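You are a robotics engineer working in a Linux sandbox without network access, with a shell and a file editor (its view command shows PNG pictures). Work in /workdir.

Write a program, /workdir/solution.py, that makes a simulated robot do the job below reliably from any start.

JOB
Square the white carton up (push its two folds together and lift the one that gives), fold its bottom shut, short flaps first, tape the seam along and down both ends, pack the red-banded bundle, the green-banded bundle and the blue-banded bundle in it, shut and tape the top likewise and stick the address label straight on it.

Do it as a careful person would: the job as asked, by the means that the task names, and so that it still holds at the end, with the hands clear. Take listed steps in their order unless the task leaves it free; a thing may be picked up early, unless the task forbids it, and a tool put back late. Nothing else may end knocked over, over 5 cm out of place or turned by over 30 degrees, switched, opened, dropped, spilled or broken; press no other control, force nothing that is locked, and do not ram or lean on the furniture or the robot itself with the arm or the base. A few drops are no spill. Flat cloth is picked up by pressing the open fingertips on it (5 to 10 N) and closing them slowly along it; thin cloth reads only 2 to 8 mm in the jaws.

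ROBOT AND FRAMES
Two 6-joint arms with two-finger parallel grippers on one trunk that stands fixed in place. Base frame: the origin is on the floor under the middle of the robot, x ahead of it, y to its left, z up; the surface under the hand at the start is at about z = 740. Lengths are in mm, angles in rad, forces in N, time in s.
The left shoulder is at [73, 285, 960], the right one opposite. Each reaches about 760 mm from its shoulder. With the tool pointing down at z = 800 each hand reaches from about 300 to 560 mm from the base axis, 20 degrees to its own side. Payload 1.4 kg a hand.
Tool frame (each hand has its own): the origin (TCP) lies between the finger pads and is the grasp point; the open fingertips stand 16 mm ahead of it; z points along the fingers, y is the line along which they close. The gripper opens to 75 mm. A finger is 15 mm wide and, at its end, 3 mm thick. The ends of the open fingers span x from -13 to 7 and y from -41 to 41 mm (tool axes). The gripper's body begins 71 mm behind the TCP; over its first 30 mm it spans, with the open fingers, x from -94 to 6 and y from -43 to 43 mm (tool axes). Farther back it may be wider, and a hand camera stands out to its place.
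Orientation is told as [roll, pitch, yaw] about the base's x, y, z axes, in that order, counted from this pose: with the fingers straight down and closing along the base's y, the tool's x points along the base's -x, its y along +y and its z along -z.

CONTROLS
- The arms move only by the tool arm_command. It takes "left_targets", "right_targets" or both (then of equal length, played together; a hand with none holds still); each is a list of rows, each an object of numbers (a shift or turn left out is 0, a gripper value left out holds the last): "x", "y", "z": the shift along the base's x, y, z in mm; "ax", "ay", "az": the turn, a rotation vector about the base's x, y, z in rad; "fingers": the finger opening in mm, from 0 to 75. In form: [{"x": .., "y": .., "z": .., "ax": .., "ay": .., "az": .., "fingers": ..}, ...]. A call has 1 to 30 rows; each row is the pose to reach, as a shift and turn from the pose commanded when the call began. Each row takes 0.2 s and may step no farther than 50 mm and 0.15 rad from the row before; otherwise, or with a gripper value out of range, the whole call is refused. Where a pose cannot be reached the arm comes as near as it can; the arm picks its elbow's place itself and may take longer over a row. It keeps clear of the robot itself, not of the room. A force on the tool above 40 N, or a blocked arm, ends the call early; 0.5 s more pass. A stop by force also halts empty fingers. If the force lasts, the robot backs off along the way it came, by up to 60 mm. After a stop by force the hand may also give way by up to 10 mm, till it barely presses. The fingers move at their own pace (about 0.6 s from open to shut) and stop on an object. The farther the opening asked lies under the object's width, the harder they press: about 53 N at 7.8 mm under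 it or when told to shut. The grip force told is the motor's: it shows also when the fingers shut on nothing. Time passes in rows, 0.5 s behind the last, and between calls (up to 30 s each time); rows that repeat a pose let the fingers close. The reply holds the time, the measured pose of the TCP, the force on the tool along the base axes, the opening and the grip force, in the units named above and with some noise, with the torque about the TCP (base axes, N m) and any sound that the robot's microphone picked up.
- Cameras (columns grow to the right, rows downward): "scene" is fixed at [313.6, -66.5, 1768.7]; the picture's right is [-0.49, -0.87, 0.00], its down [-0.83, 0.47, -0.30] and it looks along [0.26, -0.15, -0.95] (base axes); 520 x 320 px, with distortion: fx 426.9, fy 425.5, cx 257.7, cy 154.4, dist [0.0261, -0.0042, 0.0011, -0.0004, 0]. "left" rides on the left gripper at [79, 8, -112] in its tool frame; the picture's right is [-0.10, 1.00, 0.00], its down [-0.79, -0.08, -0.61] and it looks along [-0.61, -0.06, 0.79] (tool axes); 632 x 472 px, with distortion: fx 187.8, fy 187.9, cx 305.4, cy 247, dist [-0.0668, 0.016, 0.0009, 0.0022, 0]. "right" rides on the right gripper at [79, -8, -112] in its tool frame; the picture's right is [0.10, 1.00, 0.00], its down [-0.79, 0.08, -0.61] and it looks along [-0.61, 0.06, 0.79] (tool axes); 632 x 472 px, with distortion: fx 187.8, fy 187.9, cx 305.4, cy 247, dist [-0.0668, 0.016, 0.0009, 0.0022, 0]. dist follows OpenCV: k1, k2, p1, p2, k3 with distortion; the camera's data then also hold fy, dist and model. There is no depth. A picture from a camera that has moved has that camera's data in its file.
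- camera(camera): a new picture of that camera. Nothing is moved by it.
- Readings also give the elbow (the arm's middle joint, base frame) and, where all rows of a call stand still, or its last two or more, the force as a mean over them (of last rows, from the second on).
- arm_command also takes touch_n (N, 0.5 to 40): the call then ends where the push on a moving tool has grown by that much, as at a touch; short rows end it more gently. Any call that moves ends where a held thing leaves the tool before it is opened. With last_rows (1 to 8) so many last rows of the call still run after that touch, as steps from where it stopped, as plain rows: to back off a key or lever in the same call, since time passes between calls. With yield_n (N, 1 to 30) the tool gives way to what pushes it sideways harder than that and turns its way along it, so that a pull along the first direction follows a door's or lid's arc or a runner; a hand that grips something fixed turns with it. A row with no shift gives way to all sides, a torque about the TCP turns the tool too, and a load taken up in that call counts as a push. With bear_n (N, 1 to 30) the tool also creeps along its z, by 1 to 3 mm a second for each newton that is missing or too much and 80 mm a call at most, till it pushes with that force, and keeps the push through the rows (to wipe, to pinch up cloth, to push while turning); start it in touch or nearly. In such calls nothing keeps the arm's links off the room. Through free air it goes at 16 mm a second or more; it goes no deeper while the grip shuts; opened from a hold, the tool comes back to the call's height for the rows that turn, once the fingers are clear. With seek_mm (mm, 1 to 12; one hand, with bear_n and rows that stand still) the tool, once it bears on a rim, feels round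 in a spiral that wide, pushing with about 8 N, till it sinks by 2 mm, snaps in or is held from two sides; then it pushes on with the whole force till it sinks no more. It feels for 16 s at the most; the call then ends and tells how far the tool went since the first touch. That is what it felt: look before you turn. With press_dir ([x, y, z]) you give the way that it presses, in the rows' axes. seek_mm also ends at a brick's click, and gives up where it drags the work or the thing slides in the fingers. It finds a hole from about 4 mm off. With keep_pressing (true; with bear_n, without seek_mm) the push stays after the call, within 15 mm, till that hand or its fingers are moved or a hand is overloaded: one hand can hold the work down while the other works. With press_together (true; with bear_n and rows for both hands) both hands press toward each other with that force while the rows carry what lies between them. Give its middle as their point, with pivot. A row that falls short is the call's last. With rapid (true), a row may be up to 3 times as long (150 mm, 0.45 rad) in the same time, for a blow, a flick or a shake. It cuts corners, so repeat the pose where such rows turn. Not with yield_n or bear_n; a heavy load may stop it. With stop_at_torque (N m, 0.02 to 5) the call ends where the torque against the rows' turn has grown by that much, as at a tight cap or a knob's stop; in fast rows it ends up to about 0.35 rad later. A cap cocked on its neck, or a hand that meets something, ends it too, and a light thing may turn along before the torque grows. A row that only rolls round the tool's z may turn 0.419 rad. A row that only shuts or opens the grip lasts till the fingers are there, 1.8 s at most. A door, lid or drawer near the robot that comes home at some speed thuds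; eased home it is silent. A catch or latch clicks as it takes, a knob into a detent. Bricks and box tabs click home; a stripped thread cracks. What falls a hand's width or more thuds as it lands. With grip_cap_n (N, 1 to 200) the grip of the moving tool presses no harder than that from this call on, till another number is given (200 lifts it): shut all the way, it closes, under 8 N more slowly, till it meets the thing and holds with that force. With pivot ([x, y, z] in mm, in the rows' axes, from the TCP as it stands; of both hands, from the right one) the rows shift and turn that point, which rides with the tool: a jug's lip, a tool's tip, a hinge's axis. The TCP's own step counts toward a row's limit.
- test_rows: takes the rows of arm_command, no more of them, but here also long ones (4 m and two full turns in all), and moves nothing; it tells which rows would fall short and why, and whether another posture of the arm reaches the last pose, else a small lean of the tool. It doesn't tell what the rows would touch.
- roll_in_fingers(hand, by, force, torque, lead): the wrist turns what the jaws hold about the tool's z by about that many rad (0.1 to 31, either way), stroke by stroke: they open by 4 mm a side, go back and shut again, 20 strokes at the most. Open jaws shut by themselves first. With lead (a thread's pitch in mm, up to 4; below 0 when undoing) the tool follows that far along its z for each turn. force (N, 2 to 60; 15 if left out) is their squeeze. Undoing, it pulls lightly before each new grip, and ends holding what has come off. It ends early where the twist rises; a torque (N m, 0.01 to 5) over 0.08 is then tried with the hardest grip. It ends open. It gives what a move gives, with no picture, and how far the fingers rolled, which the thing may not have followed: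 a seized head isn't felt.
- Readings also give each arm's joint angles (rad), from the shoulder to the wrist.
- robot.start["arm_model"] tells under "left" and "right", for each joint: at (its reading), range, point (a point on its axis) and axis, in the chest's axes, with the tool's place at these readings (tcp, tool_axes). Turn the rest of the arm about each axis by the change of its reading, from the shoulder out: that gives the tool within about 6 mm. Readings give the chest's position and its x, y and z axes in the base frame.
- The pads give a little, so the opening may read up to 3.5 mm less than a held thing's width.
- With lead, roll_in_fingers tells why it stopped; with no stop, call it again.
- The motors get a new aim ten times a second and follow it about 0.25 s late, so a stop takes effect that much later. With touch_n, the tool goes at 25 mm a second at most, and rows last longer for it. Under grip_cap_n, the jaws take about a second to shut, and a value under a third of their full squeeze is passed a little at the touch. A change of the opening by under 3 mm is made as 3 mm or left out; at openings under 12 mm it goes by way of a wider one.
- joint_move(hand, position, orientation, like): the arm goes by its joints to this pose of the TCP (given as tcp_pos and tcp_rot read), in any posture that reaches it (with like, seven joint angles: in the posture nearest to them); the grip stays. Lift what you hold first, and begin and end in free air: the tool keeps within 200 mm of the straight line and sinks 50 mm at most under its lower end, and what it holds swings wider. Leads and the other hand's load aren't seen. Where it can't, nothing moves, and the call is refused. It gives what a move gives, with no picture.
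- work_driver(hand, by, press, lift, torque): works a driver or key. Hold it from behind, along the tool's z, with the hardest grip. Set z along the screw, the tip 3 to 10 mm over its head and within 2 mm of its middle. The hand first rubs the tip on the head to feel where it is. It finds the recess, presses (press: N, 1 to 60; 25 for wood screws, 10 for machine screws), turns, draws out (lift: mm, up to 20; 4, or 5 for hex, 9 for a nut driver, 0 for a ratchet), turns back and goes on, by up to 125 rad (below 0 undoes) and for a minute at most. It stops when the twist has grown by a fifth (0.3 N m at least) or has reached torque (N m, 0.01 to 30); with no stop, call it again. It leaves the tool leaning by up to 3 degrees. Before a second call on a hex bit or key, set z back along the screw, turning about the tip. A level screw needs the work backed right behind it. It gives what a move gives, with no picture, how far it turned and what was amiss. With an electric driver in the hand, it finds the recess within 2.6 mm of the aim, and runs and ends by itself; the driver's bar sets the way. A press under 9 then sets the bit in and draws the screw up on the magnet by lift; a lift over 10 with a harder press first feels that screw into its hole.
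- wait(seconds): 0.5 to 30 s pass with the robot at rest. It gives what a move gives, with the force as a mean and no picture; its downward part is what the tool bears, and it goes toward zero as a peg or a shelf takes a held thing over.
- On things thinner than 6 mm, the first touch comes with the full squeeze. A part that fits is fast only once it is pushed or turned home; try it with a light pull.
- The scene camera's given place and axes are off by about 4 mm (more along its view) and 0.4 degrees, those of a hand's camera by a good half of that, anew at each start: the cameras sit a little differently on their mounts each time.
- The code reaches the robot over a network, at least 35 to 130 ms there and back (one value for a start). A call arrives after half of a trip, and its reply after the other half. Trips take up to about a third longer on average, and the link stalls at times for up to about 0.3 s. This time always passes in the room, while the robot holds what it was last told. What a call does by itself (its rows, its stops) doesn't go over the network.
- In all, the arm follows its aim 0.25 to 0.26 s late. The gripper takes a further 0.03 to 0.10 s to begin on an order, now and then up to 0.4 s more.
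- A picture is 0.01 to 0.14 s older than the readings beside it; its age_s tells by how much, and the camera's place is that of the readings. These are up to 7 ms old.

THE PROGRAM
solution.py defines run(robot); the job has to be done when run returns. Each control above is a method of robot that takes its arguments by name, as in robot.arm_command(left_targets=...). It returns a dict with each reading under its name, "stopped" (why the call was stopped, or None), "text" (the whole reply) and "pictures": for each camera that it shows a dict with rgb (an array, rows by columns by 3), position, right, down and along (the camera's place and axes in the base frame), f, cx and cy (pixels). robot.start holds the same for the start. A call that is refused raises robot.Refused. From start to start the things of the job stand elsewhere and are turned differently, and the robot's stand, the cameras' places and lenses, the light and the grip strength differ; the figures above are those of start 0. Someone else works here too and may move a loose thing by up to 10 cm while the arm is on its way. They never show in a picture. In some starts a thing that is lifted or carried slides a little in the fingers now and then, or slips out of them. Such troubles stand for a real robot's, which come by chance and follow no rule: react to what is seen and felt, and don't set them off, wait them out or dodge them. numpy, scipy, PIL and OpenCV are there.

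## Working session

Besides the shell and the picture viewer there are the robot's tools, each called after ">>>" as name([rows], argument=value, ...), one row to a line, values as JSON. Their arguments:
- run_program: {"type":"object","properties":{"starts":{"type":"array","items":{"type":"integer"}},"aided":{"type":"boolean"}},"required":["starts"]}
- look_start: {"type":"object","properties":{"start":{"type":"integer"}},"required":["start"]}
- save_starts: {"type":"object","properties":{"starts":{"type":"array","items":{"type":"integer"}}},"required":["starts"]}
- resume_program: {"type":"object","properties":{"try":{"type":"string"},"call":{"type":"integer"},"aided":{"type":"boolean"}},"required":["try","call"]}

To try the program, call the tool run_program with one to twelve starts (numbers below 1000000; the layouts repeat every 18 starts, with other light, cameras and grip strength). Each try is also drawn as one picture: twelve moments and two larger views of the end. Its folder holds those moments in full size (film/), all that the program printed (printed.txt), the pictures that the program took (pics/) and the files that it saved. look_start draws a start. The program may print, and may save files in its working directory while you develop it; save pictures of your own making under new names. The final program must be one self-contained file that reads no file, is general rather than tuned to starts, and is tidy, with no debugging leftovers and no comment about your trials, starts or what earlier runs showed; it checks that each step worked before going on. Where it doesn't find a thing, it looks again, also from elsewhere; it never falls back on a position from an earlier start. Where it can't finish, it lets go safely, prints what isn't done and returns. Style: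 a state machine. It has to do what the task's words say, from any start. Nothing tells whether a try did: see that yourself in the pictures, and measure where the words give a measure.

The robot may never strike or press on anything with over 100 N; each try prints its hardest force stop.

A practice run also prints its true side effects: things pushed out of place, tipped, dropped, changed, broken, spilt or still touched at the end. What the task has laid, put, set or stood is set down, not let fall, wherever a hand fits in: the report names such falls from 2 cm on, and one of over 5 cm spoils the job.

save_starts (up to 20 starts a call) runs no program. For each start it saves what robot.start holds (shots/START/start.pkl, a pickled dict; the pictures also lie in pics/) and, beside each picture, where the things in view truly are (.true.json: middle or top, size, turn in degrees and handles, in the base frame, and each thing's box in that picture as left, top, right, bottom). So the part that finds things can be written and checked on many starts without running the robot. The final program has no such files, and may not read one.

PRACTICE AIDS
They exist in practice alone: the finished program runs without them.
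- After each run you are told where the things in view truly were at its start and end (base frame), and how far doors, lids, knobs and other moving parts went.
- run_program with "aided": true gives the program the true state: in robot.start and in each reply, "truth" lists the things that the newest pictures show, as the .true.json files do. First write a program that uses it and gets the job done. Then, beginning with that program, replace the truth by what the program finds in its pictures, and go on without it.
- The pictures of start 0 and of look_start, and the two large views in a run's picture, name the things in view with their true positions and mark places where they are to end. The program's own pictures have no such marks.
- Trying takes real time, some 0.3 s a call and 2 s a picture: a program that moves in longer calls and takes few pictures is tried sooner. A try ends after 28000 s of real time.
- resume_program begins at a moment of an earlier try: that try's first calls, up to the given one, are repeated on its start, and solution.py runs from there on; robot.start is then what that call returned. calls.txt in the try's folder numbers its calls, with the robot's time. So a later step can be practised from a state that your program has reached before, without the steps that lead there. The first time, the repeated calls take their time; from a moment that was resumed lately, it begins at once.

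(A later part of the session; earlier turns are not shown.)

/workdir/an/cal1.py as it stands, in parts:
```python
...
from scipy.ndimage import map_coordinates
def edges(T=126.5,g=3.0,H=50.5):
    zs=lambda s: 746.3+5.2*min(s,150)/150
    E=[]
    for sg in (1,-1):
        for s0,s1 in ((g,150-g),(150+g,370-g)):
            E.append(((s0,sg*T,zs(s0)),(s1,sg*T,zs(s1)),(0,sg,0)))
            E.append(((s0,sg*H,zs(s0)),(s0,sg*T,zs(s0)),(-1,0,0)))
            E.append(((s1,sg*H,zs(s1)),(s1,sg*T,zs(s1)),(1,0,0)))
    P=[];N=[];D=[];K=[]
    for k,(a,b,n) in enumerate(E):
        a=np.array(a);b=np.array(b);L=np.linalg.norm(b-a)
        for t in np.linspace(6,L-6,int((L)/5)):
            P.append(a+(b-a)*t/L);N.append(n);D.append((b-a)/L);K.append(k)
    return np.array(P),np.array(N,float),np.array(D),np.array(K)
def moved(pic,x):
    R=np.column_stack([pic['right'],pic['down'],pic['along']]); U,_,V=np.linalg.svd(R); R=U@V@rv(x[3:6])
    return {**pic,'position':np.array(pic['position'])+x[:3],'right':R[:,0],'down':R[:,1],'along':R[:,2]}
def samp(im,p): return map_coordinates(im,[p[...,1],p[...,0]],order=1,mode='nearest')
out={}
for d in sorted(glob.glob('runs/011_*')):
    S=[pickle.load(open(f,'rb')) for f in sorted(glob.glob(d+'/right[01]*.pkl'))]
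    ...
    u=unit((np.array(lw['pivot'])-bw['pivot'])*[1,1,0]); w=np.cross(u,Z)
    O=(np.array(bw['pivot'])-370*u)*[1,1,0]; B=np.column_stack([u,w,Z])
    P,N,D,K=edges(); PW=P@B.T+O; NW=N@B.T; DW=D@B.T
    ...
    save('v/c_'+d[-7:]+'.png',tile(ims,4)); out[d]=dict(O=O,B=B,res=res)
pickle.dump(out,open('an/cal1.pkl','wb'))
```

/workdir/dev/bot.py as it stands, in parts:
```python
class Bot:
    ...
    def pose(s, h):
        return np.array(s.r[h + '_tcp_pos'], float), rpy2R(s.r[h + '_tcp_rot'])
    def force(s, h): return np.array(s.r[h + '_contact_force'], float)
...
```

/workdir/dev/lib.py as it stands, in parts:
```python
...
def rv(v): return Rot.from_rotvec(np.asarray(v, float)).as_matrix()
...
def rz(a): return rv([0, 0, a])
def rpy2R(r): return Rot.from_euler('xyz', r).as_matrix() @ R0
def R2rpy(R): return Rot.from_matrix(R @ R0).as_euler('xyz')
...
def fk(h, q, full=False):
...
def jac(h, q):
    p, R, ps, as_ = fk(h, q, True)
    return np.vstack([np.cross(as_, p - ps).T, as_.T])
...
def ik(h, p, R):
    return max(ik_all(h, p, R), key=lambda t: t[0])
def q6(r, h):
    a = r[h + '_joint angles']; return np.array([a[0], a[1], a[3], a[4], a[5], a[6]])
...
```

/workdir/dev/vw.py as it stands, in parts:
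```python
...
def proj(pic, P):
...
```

View /workdir/v/a.png

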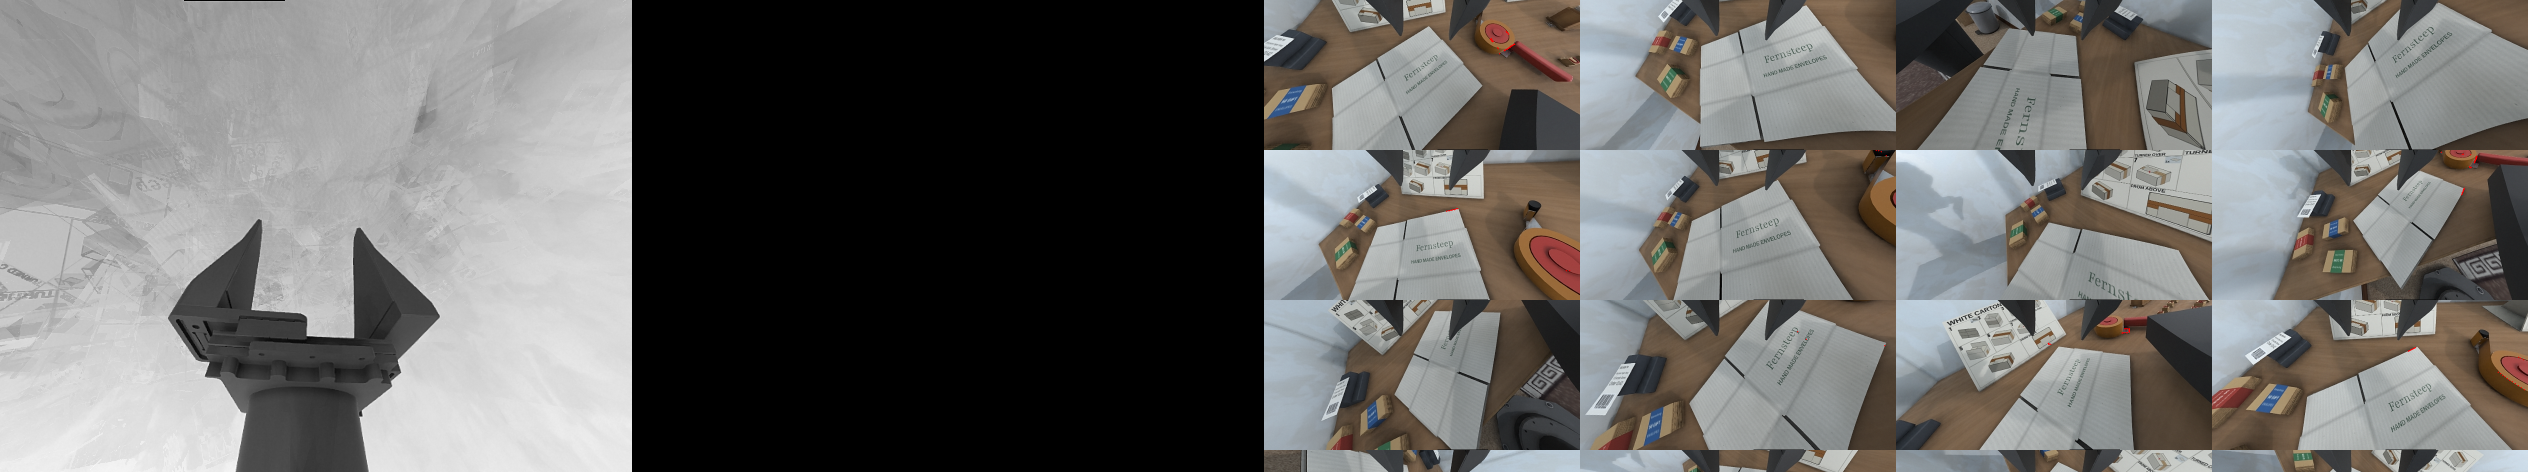

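```bash
cd /workdir; sed -i "s/O=(np.array(bw\['pivot'\])-370\*u)\*\[1,1,0\]; B=np.column_stack(\[u,w,Z\])/O=(np.array(bw['pivot'])+370*u)*[1,1,0]; B=np.column_stack([-u,w,Z])/" an/cal1.py; python3 an/cal1.py | awk 'NR%3==1'
```

```text
_start1 196 10 0.08 [ 0.01  1.95 -3.66] [-1.66 -1.85  1.56]
_start1 165 10 0.10 [-1.55  2.02 -1.22] [-0.91 -1.91  0.98]
_start1 133 7 0.18 [-7.77  4.26 -2.63] [-1.57 -3.04  0.83]
_start1 158 8 0.05 [ 0.32  1.71 -2.23] [-1.38 -1.75  1.75]
_start1 190 11 0.18 [-3.99 -1.85 -7.62] [-1.38 -3.67  2.97]
_start1 217 12 0.12 [-3.07  3.65 -5.22] [-1.63 -2.42  2.03]
_start1 201 11 0.13 [-7.84 -0.37 -5.85] [-1.88  0.22  2.71]
start11 133 7 0.35 [ 4.9   4.72 -8.17] [-1.67 -3.27  0.36]
start11 167 9 0.14 [1.67 6.2  1.41] [ 1.05 -2.54  0.1 ]
start11 154 9 0.36 [-8.4  11.27  4.5 ] [ 1.12 -3.45 -0.16]
start11 130 6 0.22 [14.59 -5.   -1.07] [-1.33 -1.43  0.63]
start11 164 10 0.24 [-3.66  5.77  1.5 ] [ 1.9  -1.48  1.16]
start11 188 12 0.15 [-3.06  4.26 -0.57] [ 1.64 -0.55  1.5 ]
start11 194 10 0.14 [ 4.23  6.3  -1.86] [ 0.78 -2.14  0.66]
start25 175 9 0.08 [ 7.42 -6.96  0.98] [ 2.77 -0.94  2.65]
start25 158 9 0.30 [-6.47  6.86  1.35] [-0.17 -1.08  2.36]
start25 231 12 0.13 [-5.63 -4.34 -9.12] [-1.06 -0.12  3.68]
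start25 181 9 0.14 [-2.77  6.29  0.41] [ 0.89 -1.12  3.17]
start25 155 9 0.12 [-0.55 -0.76 -1.96] [-0.68  0.23  3.71]
start25 204 11 0.11 [ -0.89 -13.92 -11.15] [-2.1  -1.01  3.05]
_start7 149 8 0.18 [ 7.56 -4.03  8.71] [ 3.47 -1.53  2.39]
_start7 211 11 0.17 [-8.2   0.4  -0.82] [ 0.02 -0.11  3.47]
_start7 160 9 0.15 [-8.33  3.72  9.88] [ 0.15 -0.51  2.88]
_start7 165 9 0.32 [  1.5  -15.9    1.14] [-1.28  1.42  4.34]
_start7 156 9 0.32 [-23.41   3.68  -0.13] [-2.44 -3.07  1.95]
_start7 185 10 0.16 [-4.41 -4.45 -1.69] [-1.04  0.69  3.65]
_start7 212 11 0.18 [-1.59 -5.94 -6.6 ] [-2.64 -2.26  1.43]
```

```bash
cd /workdir; cat > an/cal2.py <<'E'
import sys,glob,pickle; sys.path.insert(0,'dev')
from lib import *; from vw import *
from scipy.optimize import least_squares
src=open('an/cal1.py').read(); exec(src[src.index('def edges'):src.index('def samp')])
D=pickle.load(open('an/cal1.pkl','rb'))
P0,N0,D0,K0=edges()
def grav(h,q):
    p,R,ps,as_=fk(h,q,True)
    ms=[(1.24,(ps[1]+ps[2])/2,1),(0.85,(ps[2]+ps[3])/2,2),(0.46,(ps[3]*.3+ps[4]*.7),3),(0.35,p+R@[-44,0,-160],4),(0.6,p+R@[-35,0,-90],5)]
    t=np.zeros(6)
    for m,c,j in ms:
        for i in range(j+1): t[i]+=np.cross(c-ps[i],[0,0,-9.81*m])@as_[i]/1000
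    return t
h='right'
for d,e in D.items():
    prev=None
    for s in e['res']:
        s['q']=q6(s['r'],h); s['tau']=grav(h,s['q']); p,R=np.array(s['r'][h+'_tcp_pos']),rpy2R(s['r'][h+'_tcp_rot'])
        s['p'],s['R']=p,R; s['fk']=fk(h,s['q']); s['J']=jac(h,s['q'])
        s['dir']=np.sign(s['q']-prev) if prev is not None else np.zeros(6); prev=s['q']
        pic=s['pic']; C=np.column_stack([pic['right'],pic['down'],pic['along']]); s['cp']=R.T@(pic['position']-p); s['cR']=R.T@C
def camera(s,dq,mount):
    p1,R1=fk(h,s['q']+dq); p0,R0_=s['fk']
    R=R1@R0_.T@s['R']; p=p1+(s['p']-p0)
    C=R@s['cR']@rv(mount[3:]); return {**s['pic'],'position':p+R@(s['cp']+mount[:3]),'right':C[:,0],'down':C[:,1],'along':C[:,2]}
def fit(d,feats,verbose=True,dims=False):
    e=D[d]; nf=len(feats)
    def f(x,parts=False):
        B=rz(x[2]/200)@e['B']; O=e['O']+[x[0],x[1],0]+e['B'][:,0]*185-B[:,0]*185
        P=P0.copy()
        if dims: P=P+N0*x[-16:-4][K0][:,None]
        PW=P@B.T+O; out=[]
        for s in e['res']:
            dq=sum(x[9+6*i:15+6*i]*F(s) for i,F in enumerate(feats))/57.3
            c=camera(s,dq,x[3:9]*[1,1,1,1/57.3,1/57.3,1/57.3])
            if dims: c['f']=c['f']*(1+x[-4]/100); c['fy']=c['fy']*(1+x[-4]/100); c['cx']+=x[-3]; c['cy']+=x[-2]; c['dist']=c['dist']+[x[-1]/100,0,0,0,0]
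            out.append(((proj(c,PW[s['idx'][::3]])-s['m'][::3])*s['n'][::3]).sum(1))
        if parts: return out
        return np.concatenate(out+[x[:3]/1,x[3:6]/3,x[6:9]/.5,x[9:]/5])
    o=least_squares(f,np.zeros(9+6*nf+16*dims),loss='soft_l1',f_scale=.4,max_nfev=25)
    print(d[-7:],'median %.2f'%np.median(np.abs(o.fun)),'pose',o.x[:3],'mount',o.x[3:9])
    for i in range(nf): print('    ',feats[i].__name__,o.x[9+6*i:15+6*i])
    if dims: print('     dims',o.x[-16:])
    if verbose: print('     per pic',np.array([np.median(np.abs(a)) for a in f(o.x,True)]).round(1))
    return o
def off(s): return np.ones(6)
def tau(s): return s['tau']
def sgn(s): return np.tanh(s['tau']/[1,.3,.3,.05,.05,.03])
def dirn(s): return s['dir']
def lin(s): return s['q']-[0,.5,1.3,0,1.57,0]
if __name__=='__main__':
  print(np.array([s['tau'] for s in D['runs/011_start1']['res']]).round(1)[:6])
  for d in D: fit(d,[off]); fit(d,[off,tau,sgn,dirn,lin],dims=True)
E
time python3 an/cal2.py
```

```text
[[ 0.   7.   4.5  0.   0.1 -0. ]
 [ 0.   8.5  4.3 -0.   0.2 -0. ]
 [ 0.   7.9  4.7  0.3  0.   0. ]
 [ 0.   6.7  3.9  0.2  0.3 -0. ]
 [ 0.   5.9  4.9  0.4  0.2 -0. ]
 [ 0.   7.2  4.5  0.2  0.2 -0. ]]
_start1 median 0.52 pose [ 1.54  0.13 -0.16] mount [ 0.77 -3.66 -2.57 -0.24 -0.01  0.02]
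     off [ 0.07  0.09  0.44 -1.32  0.99  2.97]
     per pic [0.4 0.4 0.8 0.5 0.5 0.6 0.9 0.6 0.5 0.5 0.2 0.8 0.5 1.  1.  0.6 0.6 0.4 0.8 0.3]
_start1 median 0.15 pose [ 0.93  0.14 -0.17] mount [ 0.04 -2.87  2.65  0.14 -0.41  0.02]
     off [ 0.26 -0.48 -0.1  -0.69  0.97  2.78]
     tau [0.   0.09 0.01 0.04 0.67 2.41]
     sgn [-0.   -0.48 -0.1   0.21  0.14 -0.08]
     dirn [-0.05 -0.02 -0.01 -0.02 -0.05 -0.03]
     lin [-0.03 -0.18  0.11 -0.12  0.22  0.06]
     dims [-0.61  2.8  -1.97  3.15  2.14 -0.42 -1.93  3.11 -1.99 -1.29  2.07 -0.42 -0.64 -1.14 -1.22 -0.08]
     per pic [0.3 0.1 0.3 0.1 0.1 0.1 0.2 0.1 0.2 0.2 0.1 0.7 0.1 0.1 0.4 0.3 0.2 0.2 0.1 0.1]
start11 median 0.82 pose [-8.19 -0.   -0.3 ] mount [-4.04  2.05 -0.56 -0.08  0.22  0.05]
     off [ 0.27 -0.49  1.56  0.16  1.27  1.88]
     per pic [1.  1.5 1.7 0.4 0.5 1.2 1.3 0.8 0.9 0.4 0.6 0.4 1.  0.3 0.7 0.9 0.3 0.9 0.5 0.6]
start11 median 0.18 pose [-2.25  0.02 -0.46] mount [-2.69  1.01  0.12  0.21  0.03  0.03]
     off [ 0.34 -0.95 -0.35  0.53  1.12  1.94]
     tau [ 0.    0.25 -0.02  0.54  1.98 -0.1 ]
     sgn [ 0.   -0.95 -0.35  0.09  0.12 -0.15]
     dirn [-0.07 -0.18 -0.18 -0.15 -0.02 -0.03]
     lin [-0.04 -0.46  1.14  0.87  1.09 -0.02]
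     dims [-4.71  2.21  1.42 -1.14 -0.86  5.83  3.97  2.63  1.28  7.6  -0.89  6.35 -0.12 -0.56 -0.6  -0.07]
     per pic [0.2 0.2 0.2 0.1 0.1 0.2 0.3 0.1 0.2 0.2 0.1 0.2 0.2 0.1 0.3 0.2 0.1 0.3 0.2 0.2]
start25 median 0.60 pose [-1.24  0.06 -4.76] mount [0.4  0.14 0.77 0.03 0.07 0.04]
     off [-2.06 -0.11  0.82 -0.49 -2.97  2.06]
     per pic [0.6 0.6 0.5 0.9 0.2 0.5 0.8 0.2 0.2 0.7 0.4 1.6 0.8 0.4 0.5 0.4 0.9 0.7 0.9 0.6]
start25 median 0.19 pose [-0.29  0.18 -1.67] mount [ 0.32 -0.55  0.44 -0.02 -0.05  0.05]
     off [-1.42 -0.83  0.66 -1.11 -2.77  2.02]
     tau [-0.    0.19 -0.13  0.82  2.48 -0.25]
     sgn [ 0.   -0.83  0.66  0.03  0.1   0.04]
     dirn [-0.08 -0.02 -0.03 -0.05  0.   -0.03]
     lin [-0.11 -0.56  0.27  0.6   1.24 -0.03]
     dims [-5.68 -0.36  1.17 -2.22 -0.71  2.1   1.29  1.07  0.45  4.39 -0.04  2.51 -0.06 -0.92  0.23 -0.19]
     per pic [0.3 0.2 0.1 0.2 0.2 0.2 0.2 0.2 0.2 0.3 0.3 0.2 0.3 0.2 0.2 0.1 0.1 0.1 0.2 0.3]
_start7 median 0.63 pose [-2.26  0.14 -3.98] mount [ 2.46 -0.01 -5.13  0.01  0.18  0.08]
     off [-1.84 -0.05  0.84 -0.37 -2.97  1.92]
     per pic [1.2 0.6 0.7 0.9 0.4 0.4 0.9 0.3 0.2 0.5 0.5 1.2 0.7 0.4 0.4 0.3 0.9 0.8 0.9 0.7]
_start7 median 0.16 pose [-0.28  0.09 -0.38] mount [ 3.79 -0.49 -5.04 -0.16  0.08  0.15]
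     off [-1.01 -0.49  0.29 -0.84 -2.78  1.73]
     tau [ 0.    0.12 -0.01  0.86  0.25 -0.39]
     sgn [-0.   -0.49  0.29  0.08  0.17  0.08]
     dirn [-0.08  0.01  0.01 -0.03 -0.05  0.01]
     lin [-0.44 -0.41  0.13  0.56  0.36  0.08]
     dims [-6.96 -0.84  0.69 -3.87 -0.13  0.59  1.26  0.44  0.19  4.64  0.34  0.98  0.75 -0.45  0.03  0.06]
     per pic [0.3 0.2 0.3 0.2 0.2 0.1 0.2 0.1 0.2 0.5 0.1 0.2 0.2 0.1 0.1 0.1 0.1 0.1 0.2 0.5]
real	0m13.283s
user	0m23.839s
sys	0m0.036s
```

```bash
cd /workdir; python3 - <<'E'
s=open('an/cal1.py').read()
s=s.replace("""        for s0,s1 in ((g,150-g),(150+g,370-g)):
""","""        for s0,s1,T in ((1,145.5,122.5),(151.5,367,126.5)):
""")
open('an/cal1.py','w').write(s)
E
python3 an/cal1.py | awk '{print $4}' | tr '\n' ' '; cat > an/cal3.py <<'E'
exec(open('an/cal2.py').read().split("def fit(")[0])
import scipy.sparse as sp
names=list(D)
def run(glob_feats,per_feats,base=True):
    ng=12+6*len(glob_feats); npr=3+6+3+6*len(per_feats)
    def f(x,parts=False):
        out=[];pr=[x[:12]/5,x[12:ng]/5]
        for k,d in enumerate(names):
            e=D[d]; y=x[ng+k*npr:ng+(k+1)*npr]
            B=rz(y[2]/200)@e['B']; O=e['O']+[y[0],y[1],0]+e['B'][:,0]*185-B[:,0]*185
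            PW=(P0+N0*x[:12][K0][:,None])@B.T+O+y[9:12]*base
            for s in e['res']:
                dq=(sum(x[12+6*i:18+6*i]*F(s) for i,F in enumerate(glob_feats))+sum(y[12+6*i:18+6*i]*F(s) for i,F in enumerate(per_feats)))/57.3
                c=camera(s,dq,y[3:9]*[1,1,1,1/57.3,1/57.3,1/57.3])
                out.append(((proj(c,PW[s['idx'][::4]])-s['m'][::4])*s['n'][::4]).sum(1))
            pr+=[y[:3]/.7,y[3:6]/5,y[6:9]/.6,y[9:12]/10,y[12:18]/5,y[18:]/1]
        if parts: return out
        return np.concatenate(out+pr)
    o=least_squares(f,np.zeros(ng+npr*len(names)),loss='soft_l1',f_scale=.3,max_nfev=12); x=o.x
    print('MEDIAN %.3f'%np.median(np.abs(o.fun)),'dims',x[:12])
    for i,F in enumerate(glob_feats): print('  glob',F.__name__,x[12+6*i:18+6*i])
    for k,d in enumerate(names):
        y=x[ng+k*npr:ng+(k+1)*npr]; print(' ',d[-7:],'pose',y[:3],'mount',y[3:9],'base',y[9:12])
        for i,F in enumerate(per_feats): print('       ',F.__name__,y[12+6*i:18+6*i])
    print(np.array([np.median(np.abs(a)) for a in f(x,True)]).round(1))
def off(s): return np.ones(6)
def tau(s): return s['tau']
def sgn(s): return np.tanh(s['tau']/[1,.3,.3,.05,.05,.03])*[0,0,0,1,1,1]
def dirn(s): return s['dir']
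def lin(s): return s['q']-[0,.5,1.3,0,1.57,0]
run([tau,sgn,dirn],[off]); run([tau,sgn,dirn],[off,lin])
E
time python3 an/cal3.py
```

```text
0.09 0.13 0.12 0.12 0.07 0.05 0.06 0.06 0.09 0.08 0.08 0.07 0.09 0.12 0.08 0.08 0.09 0.08 0.09 0.06 0.08 0.08 0.23 0.21 0.18 0.15 0.19 0.17 0.09 0.80 0.06 0.21 0.20 0.21 0.10 0.14 0.19 0.11 0.17 0.12 0.12 0.13 0.13 0.15 0.15 0.12 0.19 0.14 0.15 0.15 0.18 0.15 0.16 0.13 0.11 0.14 0.17 0.14 0.13 0.12 0.12 0.15 0.12 0.14 0.16 0.12 0.20 0.12 0.15 0.16 0.19 0.21 0.15 0.13 0.12 0.13 0.22 0.14 0.14 0.18 MEDIAN 0.398 dims [ 1.11 -0.53  0.97  0.52 -0.56 -0.28  1.12  0.23  0.48  0.87 -0.19 -0.1 ]
  glob tau [-0.    0.01  0.05  0.35 -0.74  0.01]
  glob sgn [-0.   -0.    0.    0.12  0.18 -0.13]
  glob dirn [-0.12  0.04 -0.01 -0.01 -0.03 -0.02]
  _start1 pose [1.76 0.06 0.04] mount [ 0.67  0.07 -1.14 -0.   -0.86  1.  ] base [ 1.8   0.05 -0.09]
        off [ 0.29 -0.33  0.08 -1.33  1.08  1.64]
  start11 pose [-1.88 -0.92 -0.09] mount [-1.24  0.68  1.08 -0.52  0.22  0.32] base [-1.91 -0.96  0.07]
        off [ 0.01  0.18 -0.22  0.86  1.42  1.43]
  start25 pose [-0.91  0.3  -0.57] mount [ 0.03  0.28  1.21  0.02 -0.06  0.59] base [-0.94  0.32  0.01]
        off [-1.59 -0.16 -0.05  0.01 -2.68  1.16]
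  _start7 pose [-0.39  0.37 -0.41] mount [ 1.1  -0.16 -1.44  0.18 -0.02  1.03] base [-0.42  0.39 -0.1 ]
        off [-1.47 -0.4   0.11 -0.05 -2.69  0.65]
[0.2 0.3 0.3 0.5 0.2 0.2 0.3 0.2 0.7 0.5 0.3 0.2 0.3 0.2 0.8 0.6 0.2 0.7 0.1 0.3 0.5 0.4 0.4 0.4 0.6 0.9 0.5 0.4 0.3 0.9 0.7 0.6 0.9 0.4 0.9 0.8 0.5 1.  0.8 0.4 0.7 0.7 0.9 0.4 0.3 1.  0.6 0.2 0.4
 0.6 0.4 0.7 0.5 0.4 0.7 0.5 0.4 0.6 0.3 1.3 0.7 0.4 0.8 0.2 0.3 0.4 0.1 0.3 0.5 1.2 0.2 0.2 0.3 0.2 0.5 0.3 0.4 0.2 0.5 0.7]
MEDIAN 0.328 dims [ 0.73 -0.32  0.56  0.32 -0.21 -0.52  0.87  0.04  0.36  0.49 -0.09 -0.17]
  glob tau [ 0.    0.02  0.03  0.37 -0.23  0.  ]
  glob sgn [ 0.   -0.    0.    0.09  0.21 -0.23]
  glob dirn [-0.08  0.01  0.01 -0.01 -0.03 -0.01]
  _start1 pose [ 0.37 -0.1   0.12] mount [ 0.05 -0.02  0.03  0.01 -0.94  1.11] base [ 0.39 -0.11  0.03]
        off [ 0.32 -0.41  0.06 -0.37  1.    1.44]
        lin [ 0.11  0.39 -0.13 -0.33 -0.28 -0.03]
  start11 pose [-0.66 -0.3  -0.17] mount [-0.62  0.48  0.3  -0.73  0.15  0.48] base [-0.67 -0.31  0.06]
        off [ 0.37  0.78 -0.61 -0.03  1.37  1.24]
        lin [-0.81 -0.95 -0.08  0.56  0.97  0.03]
  start25 pose [-0.2   0.1   0.08] mount [ 0.09  0.08  0.24 -0.11 -0.07  0.76] base [-0.21  0.1   0.13]
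        off [-1.27  0.25  0.17 -0.37 -2.54  0.85]
        lin [-0.59 -0.19 -0.23 -0.06  0.52  0.07]
  _start7 pose [-0.14  0.19 -0.  ] mount [ 0.52 -0.03 -0.47  0.26  0.06  0.85] base [-0.15  0.2  -0.16]
        off [-1.38 -0.37 -0.15  0.72 -2.7   0.65]
        lin [-0.48 -0.09 -0.12 -0.44 -0.07  0.07]
[0.2 0.2 0.4 0.3 0.3 0.2 0.2 0.2 0.2 0.3 0.1 0.4 0.3 0.2 0.8 0.7 0.2 0.4 0.1 0.2 0.6 0.2 0.4 0.6 0.5 0.4 0.6 0.8 0.7 0.9 0.7 0.4 0.6 0.2 1.1 0.5 0.2 0.6 0.4 0.4 0.1 0.4 0.2 0.3 0.2 0.3 0.6 0.3 0.3
 0.3 0.4 0.2 0.4 0.2 0.5 0.2 0.3 0.4 0.4 0.5 0.3 0.2 1.  0.3 0.3 0.4 0.4 0.4 0.3 0.7 0.3 0.3 0.2 0.1 0.6 0.2 0.2 0.2 0.8 1.2]
real	0m27.033s
user	0m30.706s
sys	0m0.076s
```

```bash
cd /workdir; python3 - <<'E'
s=open('an/cal3.py').read()
s=s.replace("o=least_squares(f,np.zeros(ng+npr*len(names)),loss='soft_l1',f_scale=.3,max_nfev=12); x=o.x","""x=np.zeros(ng+npr*len(names)); nd=sum(map(len,f(x,True)))
    for it in range(12):
        r=f(x)
        if it in (0,2): J=np.array([(f(x+1e-3*e)-r)/1e-3 for e in np.eye(len(x))]).T
        W=np.ones(len(r)); W[:nd]=1/np.sqrt(1+(r[:nd]/max(.3,3/(it+1)**2))**2)
        x-=np.linalg.lstsq(J*W[:,None],r*W,rcond=None)[0]
    o=type('o',(),dict(fun=f(x)[:nd]))""").replace("round(1))","round(1)[::2])")
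s=s.replace("run([tau,sgn,dirn],[off]); run([tau,sgn,dirn],[off,lin])","run([tau,sgn,dirn],[off]); run([tau,sgn,dirn],[off,lin]); run([sgn,dirn],[off,tau])")
open('an/cal3.py','w').write(s)
E
time python3 an/cal3.py
```

```text
MEDIAN 0.197 dims [ 0.42 -0.52  0.68  0.19 -0.22 -0.16  1.94  0.35  0.28  1.46  0.08  0.29]
  glob tau [-0.    0.08 -0.03  0.36 -0.26  1.38]
  glob sgn [ 0.   -0.    0.    0.13  0.15 -0.01]
  glob dirn [-0.09 -0.01 -0.   -0.02 -0.03 -0.04]
  _start1 pose [0.02 0.   0.01] mount [ 0.71 -2.21 -0.81 -0.07 -0.25 -0.07] base [3.57 0.01 0.37]
        off [ 0.28 -0.87  0.3  -1.07  0.97  2.89]
  start11 pose [-0.05 -0.   -0.03] mount [-3.78  2.01  0.97 -0.11 -0.02 -0.02] base [-10.28  -0.9    2.43]
        off [ 0.42 -1.36  1.05  1.19  1.09  1.94]
  start25 pose [-0.03  0.02 -0.04] mount [ 0.46 -0.5   1.76 -0.12  0.1   0.11] base [-5.54  3.49  0.82]
        off [-0.93 -1.08  0.92 -0.   -2.84  1.91]
  _start7 pose [-0.03  0.01 -0.04] mount [ 2.69 -0.5  -4.16 -0.12  0.17  0.18] base [-5.82  3.05  2.1 ]
        off [-0.89 -1.15  0.79  0.23 -2.84  1.81]
[0.2 0.2 0.3 0.1 0.2 0.1 0.1 1.  0.1 0.1 0.2 0.1 0.1 0.5 0.1 0.2 0.2 0.4 0.1 0.2 0.2 0.2 0.1 0.3 0.2 0.3 0.2 0.3 0.1 0.2 0.2 0.5 0.2 0.3 0.2 0.1 0.3 0.2 0.1 0.3]
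MEDIAN 0.180 dims [ 0.68 -0.37  0.54  0.37 -0.08 -0.25  1.9   0.52  0.2   1.39  0.17  0.38]
  glob tau [-0.    0.09 -0.04  0.41  0.56  1.72]
  glob sgn [ 0.   -0.    0.    0.11  0.14 -0.04]
  glob dirn [-0.08 -0.02 -0.01 -0.03 -0.03 -0.03]
  _start1 pose [0.02 0.   0.  ] mount [ 1.09 -2.33 -0.51 -0.09 -0.24 -0.06] base [ 3.71  0.11 -0.5 ]
        off [ 0.31 -0.73  0.08 -1.09  0.96  2.91]
        lin [-0.06 -0.14  0.06  0.05  0.25 -0.  ]
  start11 pose [-0.05 -0.   -0.03] mount [-3.77  1.63  0.41 -0.14  0.04  0.04] base [-9.79 -0.87  2.32]
        off [ 0.47 -1.2   0.91  1.04  1.1   1.86]
        lin [-0.23 -0.07  0.04  0.1   0.41  0.11]
  start25 pose [-0.03  0.02 -0.04] mount [ 0.21 -0.31  0.05 -0.02  0.08  0.09] base [-5.24  3.72  1.28]
        off [-0.86 -1.04  1.   -0.6  -2.84  1.95]
        lin [-0.19 -0.03  0.11  0.3   0.55 -0.01]
  _start7 pose [-0.02  0.02 -0.04] mount [ 2.93 -0.29 -4.94 -0.09  0.16  0.16] base [-4.59  3.64  1.07]
        off [-0.82 -0.86  0.65 -0.31 -2.84  1.82]
        lin [-0.2  -0.32  0.06  0.23  0.5  -0.  ]
[0.2 0.2 0.2 0.1 0.3 0.1 0.1 1.  0.1 0.1 0.2 0.2 0.1 0.6 0.2 0.1 0.2 0.4 0.1 0.2 0.2 0.2 0.2 0.3 0.3 0.4 0.2 0.1 0.1 0.1 0.2 0.5 0.1 0.2 0.2 0.1 0.3 0.2 0.1 0.2]
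MEDIAN 0.188 dims [ 0.42 -0.56  0.75  0.17 -0.28 -0.12  1.94  0.31  0.35  1.43  0.03  0.41]
  glob sgn [0.   0.   0.   0.13 0.14 0.05]
  glob dirn [-0.09 -0.01 -0.   -0.02 -0.03 -0.04]
  _start1 pose [0.02 0.   0.01] mount [ 0.91 -2.38 -0.43 -0.09 -0.23 -0.05] base [ 3.55  0.31 -0.36]
        off [ 0.32 -0.58  0.18 -1.02  0.97  2.92]
        tau [ 0.    0.06 -0.03  0.34 -0.06  0.09]
  start11 pose [-0.05 -0.   -0.03] mount [-3.75  1.91  1.03 -0.13 -0.   -0.01] base [-10.68  -1.02   1.79]
        off [ 0.43 -1.54  1.05  1.03  1.1   1.96]
        tau [-0.    0.1   0.02  0.34 -0.14  0.  ]
  start25 pose [-0.03  0.02 -0.04] mount [ 0.18 -0.48  0.63 -0.09  0.09  0.1 ] base [-5.72  3.37  2.48]
        off [-0.92 -1.3   1.14  0.09 -2.83  1.94]
        tau [-0.    0.1  -0.07  0.3  -0.53  0.  ]
  _start7 pose [-0.03  0.02 -0.04] mount [ 2.85 -0.51 -3.87 -0.14  0.17  0.19] base [-5.28  3.49  1.94]
        off [-0.86 -0.86  0.61  0.28 -2.84  1.82]
        tau [ 0.    0.06 -0.03  0.35 -0.3  -0.04]
[0.3 0.2 0.2 0.1 0.3 0.1 0.1 0.9 0.1 0.1 0.2 0.1 0.1 0.4 0.1 0.1 0.2 0.3 0.1 0.2 0.2 0.2 0.2 0.3 0.2 0.4 0.2 0.2 0.1 0.2 0.2 0.5 0.1 0.2 0.2 0.1 0.3 0.2 0.1 0.3]
real	0m7.942s
user	0m9.476s
sys	0m0.065s
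```

```bash
cd /workdir; cat > an/fr.py <<'E'
import sys,glob,pickle; sys.path.insert(0,'dev')
from lib import *
s=open('an/cal2.py').read(); exec(s[s.index('def grav'):s.index("h='right'")])
for d in sorted(glob.glob('runs/011_*')):
    L=pickle.load(open(d+'/log.pkl','rb')); h='right'; prev=None; A=[]
    for l in L:
        qc=ik(h,*l['cmd'][h])[1]; q=q6(l['r'],h)
        if h in l['moved'] and prev is not None: A.append((qc-prev,q-qc,grav(h,q)))
        prev=qc
    A=np.array(A); print(d)
    for j in range(6):
        ok=np.abs(A[:,0,j])>0.06; sg=np.sign(A[ok,0,j]); t=A[ok,2,j]
        X=np.c_[sg,t,sg*np.abs(t)] if j in(1,2,3,4) else sg[:,None]; y=np.degrees(A[ok,1,j])
        c=np.linalg.lstsq(X,y,rcond=None)[0]; print('  ',j,ok.sum(),c.round(3),'rms %.3f'%np.std(y-X@c), 'raw',(y*sg)[:10])
E
python3 an/fr.py
```

```text
runs/011_start1
   0 18 [-0.08] rms 0.260 raw [-0.07  0.27 -0.17 -0.41  0.41  0.21 -0.56 -0.35 -0.25 -0.03]
   1 18 [-0.61 -0.03  0.05] rms 0.315 raw [-0.02 -0.47 -0.14  0.19 -0.65 -0.02 -0.54 -0.82 -1.14 -0.24]
   2 16 [ 0.33  0.05 -0.19] rms 0.501 raw [-0.98  0.11  0.06 -0.82 -0.15 -0.34 -0.76 -1.09 -1.89 -0.09]
   3 16 [-0.1  -0.26 -0.59] rms 0.379 raw [ 0.37  0.74  0.05  0.19 -0.65 -0.33 -0.02 -0.35 -1.09 -0.48]
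   4 19 [-0.21  0.39  0.05] rms 0.135 raw [-0.42 -0.19 -0.2  -0.35 -0.29 -0.16 -0.16 -0.47 -0.33 -0.35]
   5 20 [-0.22] rms 0.287 raw [-0.51 -0.36  0.08  0.25 -0.35 -0.07 -0.78  0.08 -0.17 -0.13]
runs/011_start11
   0 15 [-0.02] rms 0.109 raw [ 0.12 -0.08  0.16 -0.11 -0.01  0.09 -0.18 -0.02  0.05 -0.21]
   1 20 [-0.21  0.01 -0.01] rms 0.179 raw [-0.12  0.15 -0.2  -0.17 -0.19 -0.22 -0.17 -0.26 -0.21 -0.53]
   2 20 [ 0.07 -0.01 -0.08] rms 0.217 raw [-0.39 -0.11  0.28  0.01 -0.2  -0.26 -0.22 -0.64 -0.45 -0.67]
   3 20 [-0.02 -0.08 -0.7 ] rms 0.245 raw [-0.17  0.2   0.18 -0.08 -0.42 -0.11 -0.09 -0.87 -0.22 -0.39]
   4 19 [-0.19  0.7   0.04] rms 0.127 raw [-0.4  -0.34 -0.1  -0.07 -0.37 -0.24  0.01 -0.09 -0.05 -0.61]
   5 20 [-0.15] rms 0.177 raw [-0.33 -0.03 -0.25 -0.29 -0.15 -0.15 -0.14 -0.37  0.15 -0.21]
runs/011_start25
   0 20 [-0.1] rms 0.186 raw [-0.37 -0.34 -0.11 -0.14 -0.15 -0.07  0.2   0.4  -0.1  -0.12]
   1 15 [-0.12  0.01 -0.03] rms 0.209 raw [-0.24 -0.01 -0.64 -0.32  0.14 -0.01 -0.31 -0.12 -0.31 -0.43]
   2 18 [-0.33 -0.01  0.02] rms 0.279 raw [-0.37  0.18 -0.73  0.04 -0.22 -0.42 -0.43  0.12 -0.1  -0.19]
   3 18 [-0.09 -0.   -0.16] rms 0.215 raw [-0.53  0.1  -0.46  0.15 -0.16 -0.26  0.   -0.28  0.07 -0.08]
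   4 18 [-0.14  0.07 -0.25] rms 0.118 raw [-0.16 -0.18 -0.17 -0.21 -0.04 -0.03 -0.1  -0.22 -0.25 -0.15]
   5 19 [-0.14] rms 0.217 raw [ 0.18 -0.02 -0.6  -0.42 -0.12 -0.21  0.05  0.37 -0.28 -0.25]
runs/011_start7
   0 20 [-0.11] rms 0.226 raw [-0.03 -0.23 -0.4  -0.14 -0.15 -0.41 -0.09  0.34  0.25 -0.01]
   1 15 [ 0.3   0.01 -0.08] rms 0.303 raw [ 0.28 -0.64 -0.23  0.08 -0.2   0.1   0.09 -0.92 -0.25 -0.14]
   2 18 [-0.49 -0.01  0.04] rms 0.508 raw [-0.37 -0.8  -0.04 -0.76  0.01 -0.65 -0.54  0.12 -0.04  0.33]
   3 18 [-0.17  0.06 -0.02] rms 0.389 raw [-0.36 -0.58 -0.06 -0.37  0.07 -0.89 -0.51 -0.11  0.25  0.43]
   4 18 [-0.06  0.77 -0.2 ] rms 0.129 raw [-0.16 -0.18 -0.28 -0.1  -0.27  0.2   0.02 -0.22 -0.13 -0.03]
   5 19 [-0.13] rms 0.191 raw [-0.16 -0.02 -0.25 -0.31 -0.29  0.08 -0.07  0.37 -0.05 -0.25]
```

```bash
cd /workdir; cat > an/fr2.py <<'E'
import sys,glob,pickle; sys.path.insert(0,'dev')
from lib import *
for d in sorted(glob.glob('runs/011_start1'))+['runs/011_start7','runs/010_start1','runs/009_start1']:
    L=pickle.load(open(d+'/log.pkl','rb')); h='right'; A=[]
    for l in L:
        r=l['r']; qc=ik(h,*l['cmd'][h])[1]; q=ik(h,np.array(r[h+'_tcp_pos']),rpy2R(r[h+'_tcp_rot']))[1]
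        if r['stopped']: continue
        W=np.r_[np.array(r[h+'_contact_force']),np.array(r[h+'_moment'])*1000]
        A.append((q-qc,jac(h,q).T@W/1000,q-q6(r,h)))
    A=np.array(A); print(d,len(A),'q-qread',np.degrees(A[:,2].mean(0)),np.degrees(A[:,2].std(0)))
    for j in range(6):
        X=np.c_[A[:,1,j],np.ones(len(A))]; c=np.linalg.lstsq(X,A[:,0,j],rcond=None)[0]
        print('  ',j,'kp %.1f bias %.2f deg  rms %.3f deg of %.3f'%(1/c[0],np.degrees(c[1]),np.degrees(np.std(A[:,0,j]-X@c)),np.degrees(A[:,0,j].std())))
print(L[-1]['r']['text'])
E
python3 an/fr2.py
```

```text
runs/011_start1 21 q-qread [-0.01 -0.   -0.    0.01 -0.02  0.01] [0.07 0.06 0.07 0.08 0.05 0.07]
   0 kp 628.6 bias 0.10 deg  rms 0.268 deg of 0.269
   1 kp -111.5 bias -0.12 deg  rms 0.397 deg of 0.439
   2 kp 126.4 bias 0.12 deg  rms 0.537 deg of 0.698
   3 kp -197.1 bias -0.18 deg  rms 0.419 deg of 0.459
   4 kp -59.2 bias 0.10 deg  rms 0.236 deg of 0.266
   5 kp 122.8 bias 0.02 deg  rms 0.381 deg of 0.383
runs/011_start7 21 q-qread [ 0.01 -0.01 -0.    0.01  0.01  0.02] [0.04 0.05 0.08 0.07 0.06 0.05]
   0 kp -2683.7 bias 0.11 deg  rms 0.235 deg of 0.235
   1 kp -140.9 bias 0.01 deg  rms 0.317 deg of 0.362
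   2 kp 301.6 bias -0.08 deg  rms 0.527 deg of 0.576
   3 kp -519.7 bias 0.05 deg  rms 0.405 deg of 0.417
   4 kp 50.5 bias 0.04 deg  rms 0.125 deg of 0.177
   5 kp 116.1 bias 0.10 deg  rms 0.199 deg of 0.206
runs/010_start1 20 q-qread [-0.01  0.01 -0.03  0.02 -0.02 -0.01] [0.04 0.05 0.08 0.06 0.04 0.04]
   0 kp 76.1 bias 0.03 deg  rms 0.199 deg of 1.929
   1 kp 95.8 bias -0.05 deg  rms 0.267 deg of 0.489
   2 kp 102.8 bias -0.20 deg  rms 0.446 deg of 1.038
   3 kp 13.5 bias -1.16 deg  rms 2.379 deg of 5.391
   4 kp 10.0 bias -0.14 deg  rms 0.671 deg of 7.799
   5 kp 10.8 bias -0.02 deg  rms 0.270 deg of 2.132
runs/009_start1 21 q-qread [-0.   -0.03  0.01 -0.01  0.01  0.02] [0.05 0.05 0.06 0.05 0.05 0.05]
   0 kp 94.3 bias -0.63 deg  rms 1.290 deg of 2.005
   1 kp 157.0 bias -0.60 deg  rms 0.511 deg of 0.610
   2 kp 171.9 bias -0.75 deg  rms 1.333 deg of 1.410
   3 kp 16.2 bias -2.32 deg  rms 4.347 deg of 5.087
   4 kp 11.2 bias 1.92 deg  rms 4.921 deg of 7.996
   5 kp 11.9 bias -0.51 deg  rms 1.232 deg of 2.070
t: 27.1
left_tcp_pos: [439.4, -98.3, 768.3]
left_tcp_rot: [-0.623, -0.417, -0.042]
left_contact_force: [2.4, 1.7, 0.7]
left_moment: [0.06, -0.01, 0.01]
left_opening: 0.0
left_grasp_force: 0.1
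left_joint angles: [0.684, 0.916, 0.0, 1.553, -0.017, 1.295, 0.604]
left_elbow: [237.9, 155.0, 1121.0]
right_tcp_pos: [323.7, -456.7, 761.9]
right_tcp_rot: [0.542, 0.038, -0.304]
right_contact_force: [-3.8, 1.4, 0.2]
right_moment: [-0.12, 0.06, 0.04]
right_opening: 0.0
right_grasp_force: 41.5
right_joint angles: [-0.726, 0.819, 0.0, 1.716, 0.883, 1.096, -0.48]
right_elbow: [219.1, -440.9, 1140.0]
right joints allow a turn about the tool's z of: [2.618, -1.571]
chest position: [0.1, 0.0, 960.0]
chest axes: [[1.0, 0.0, 0.0], [0.0, 1.0, 0.0], [0.0, 0.0, 1.0]]
stops so far: 2, the hardest at 40 N
```

```bash
cd /workdir; cat > an/fr.py <<'E'
import sys,glob,pickle; sys.path.insert(0,'dev')
from lib import *
s=open('an/cal2.py').read(); exec(s[s.index('def grav'):s.index("h='right'")])
for d in sorted(glob.glob('runs/011_*')):
    L=pickle.load(open(d+'/log.pkl','rb')); h='right'; prev=None; X=[];Y=[];TW=[]
    for l in L:
        qc=ik(h,*l['cmd'][h])[1]; r=l['r']; q=ik(h,np.array(r[h+'_tcp_pos']),rpy2R(r[h+'_tcp_rot']))[1]
        if h in l['moved'] and prev is not None:
            R=l['cmd'][h][1]; B=np.eye(6); B[3:,3:]=R/57.3
            sg=np.tanh((qc-prev)/0.05); t=grav(h,q)
            X.append(np.c_[57.3*np.linalg.solve(jac(h,q),B),np.diag(sg),np.diag(t)[:,1:5],np.diag(sg*np.abs(t))[:,1:3]]); Y.append(np.degrees(q-qc))
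            TW.append((jac(h,q).T@np.r_[np.array(r[h+'_contact_force']),np.array(r[h+'_moment'])*1000]/1000,sg,t))
        prev=qc
    X=np.array(X);Y=np.array(Y); c=np.linalg.lstsq(X.reshape(-1,X.shape[-1]),Y.ravel(),rcond=None)[0]
    print(d,'d0',c[:6],'fric',c[6:12],'tau',c[12:16],c[16:],'rms',(Y-X@c).std(0), 'first',L[0]['cmd'][h][0],R2rpy(L[0]['cmd'][h][1])*57.3)
    TW=np.array(TW); E=Y-X[:,:,:6]@c[:6]
    print('   corr of err with torque reading',np.array([np.corrcoef(E[:,j],TW[:,0,j])[0,1] for j in range(6)]),'torque*sgn',(TW[:,0]*TW[:,1]).mean(0),'sd',TW[:,0].std(0))
E
python3 an/fr.py
```

```text
runs/011_start1 d0 [ 0.53  0.86 -1.14  0.01 -0.05 -0.18] fric [-0.07 -0.18  0.07 -0.31 -0.22 -0.28] tau [-0.04  0.02  0.2   0.17] [-0.02 -0.14] rms [0.25 0.28 0.46 0.35 0.15 0.28] first [ 333.3 -211.1  979. ] [ 0.23  0.23 -0.11]
   corr of err with torque reading [ 0.1  -0.41  0.66 -0.45 -0.41  0.07] torque*sgn [-0.09  0.05 -0.59  0.14  0.04  0.02] sd [0.32 0.37 1.01 0.66 0.13 0.1 ]
runs/011_start11 d0 [-1.19 -1.15  0.63  0.06  0.02  0.05] fric [-0.1  -0.54 -0.54 -0.01 -0.2  -0.16] tau [ 0.05 -0.09  0.34  0.6 ] [0.03 0.09] rms [0.12 0.17 0.16 0.19 0.11 0.15] first [ 301.5 -142.8  981.4] [ 0.17  0.17 -0.  ]
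   corr of err with torque reading [ 0.23 -0.47  0.52  0.04 -0.35  0.19] torque*sgn [-0.17  0.36 -0.97  0.64  0.03 -0.05] sd [0.39 0.56 1.37 0.97 0.11 0.12]
runs/011_start25 d0 [ 0.3   0.01  0.58  0.05 -0.08 -0.13] fric [-0.1  -0.36 -0.08 -0.15 -0.18 -0.15] tau [ 0.    0.02  0.01 -0.12] [ 0.01 -0.04] rms [0.19 0.2  0.25 0.2  0.13 0.21] first [ 289.8 -164.6 1001. ] [ 0.23  0.17 -0.  ]
   corr of err with torque reading [ 0.03 -0.44  0.81 -0.67 -0.3  -0.02] torque*sgn [-0.07  0.15 -0.59  0.3   0.02 -0.02] sd [0.28 0.41 1.   0.62 0.08 0.09]
runs/011_start7 d0 [-1.54  0.13  0.47  0.08 -0.06 -0.06] fric [-0.14  0.06  0.14 -0.15 -0.13 -0.12] tau [ 0.06 -0.09  0.1   0.32] [-0.06 -0.08] rms [0.21 0.31 0.46 0.36 0.12 0.18] first [ 297.7 -151.4  983.9] [ 0.23  0.23 -0.11]
   corr of err with torque reading [-0.   -0.47  0.37 -0.16  0.61  0.11] torque*sgn [-0.03  0.21 -0.89  0.4  -0.04 -0.02] sd [0.3  0.44 1.25 0.92 0.11 0.1 ]
```

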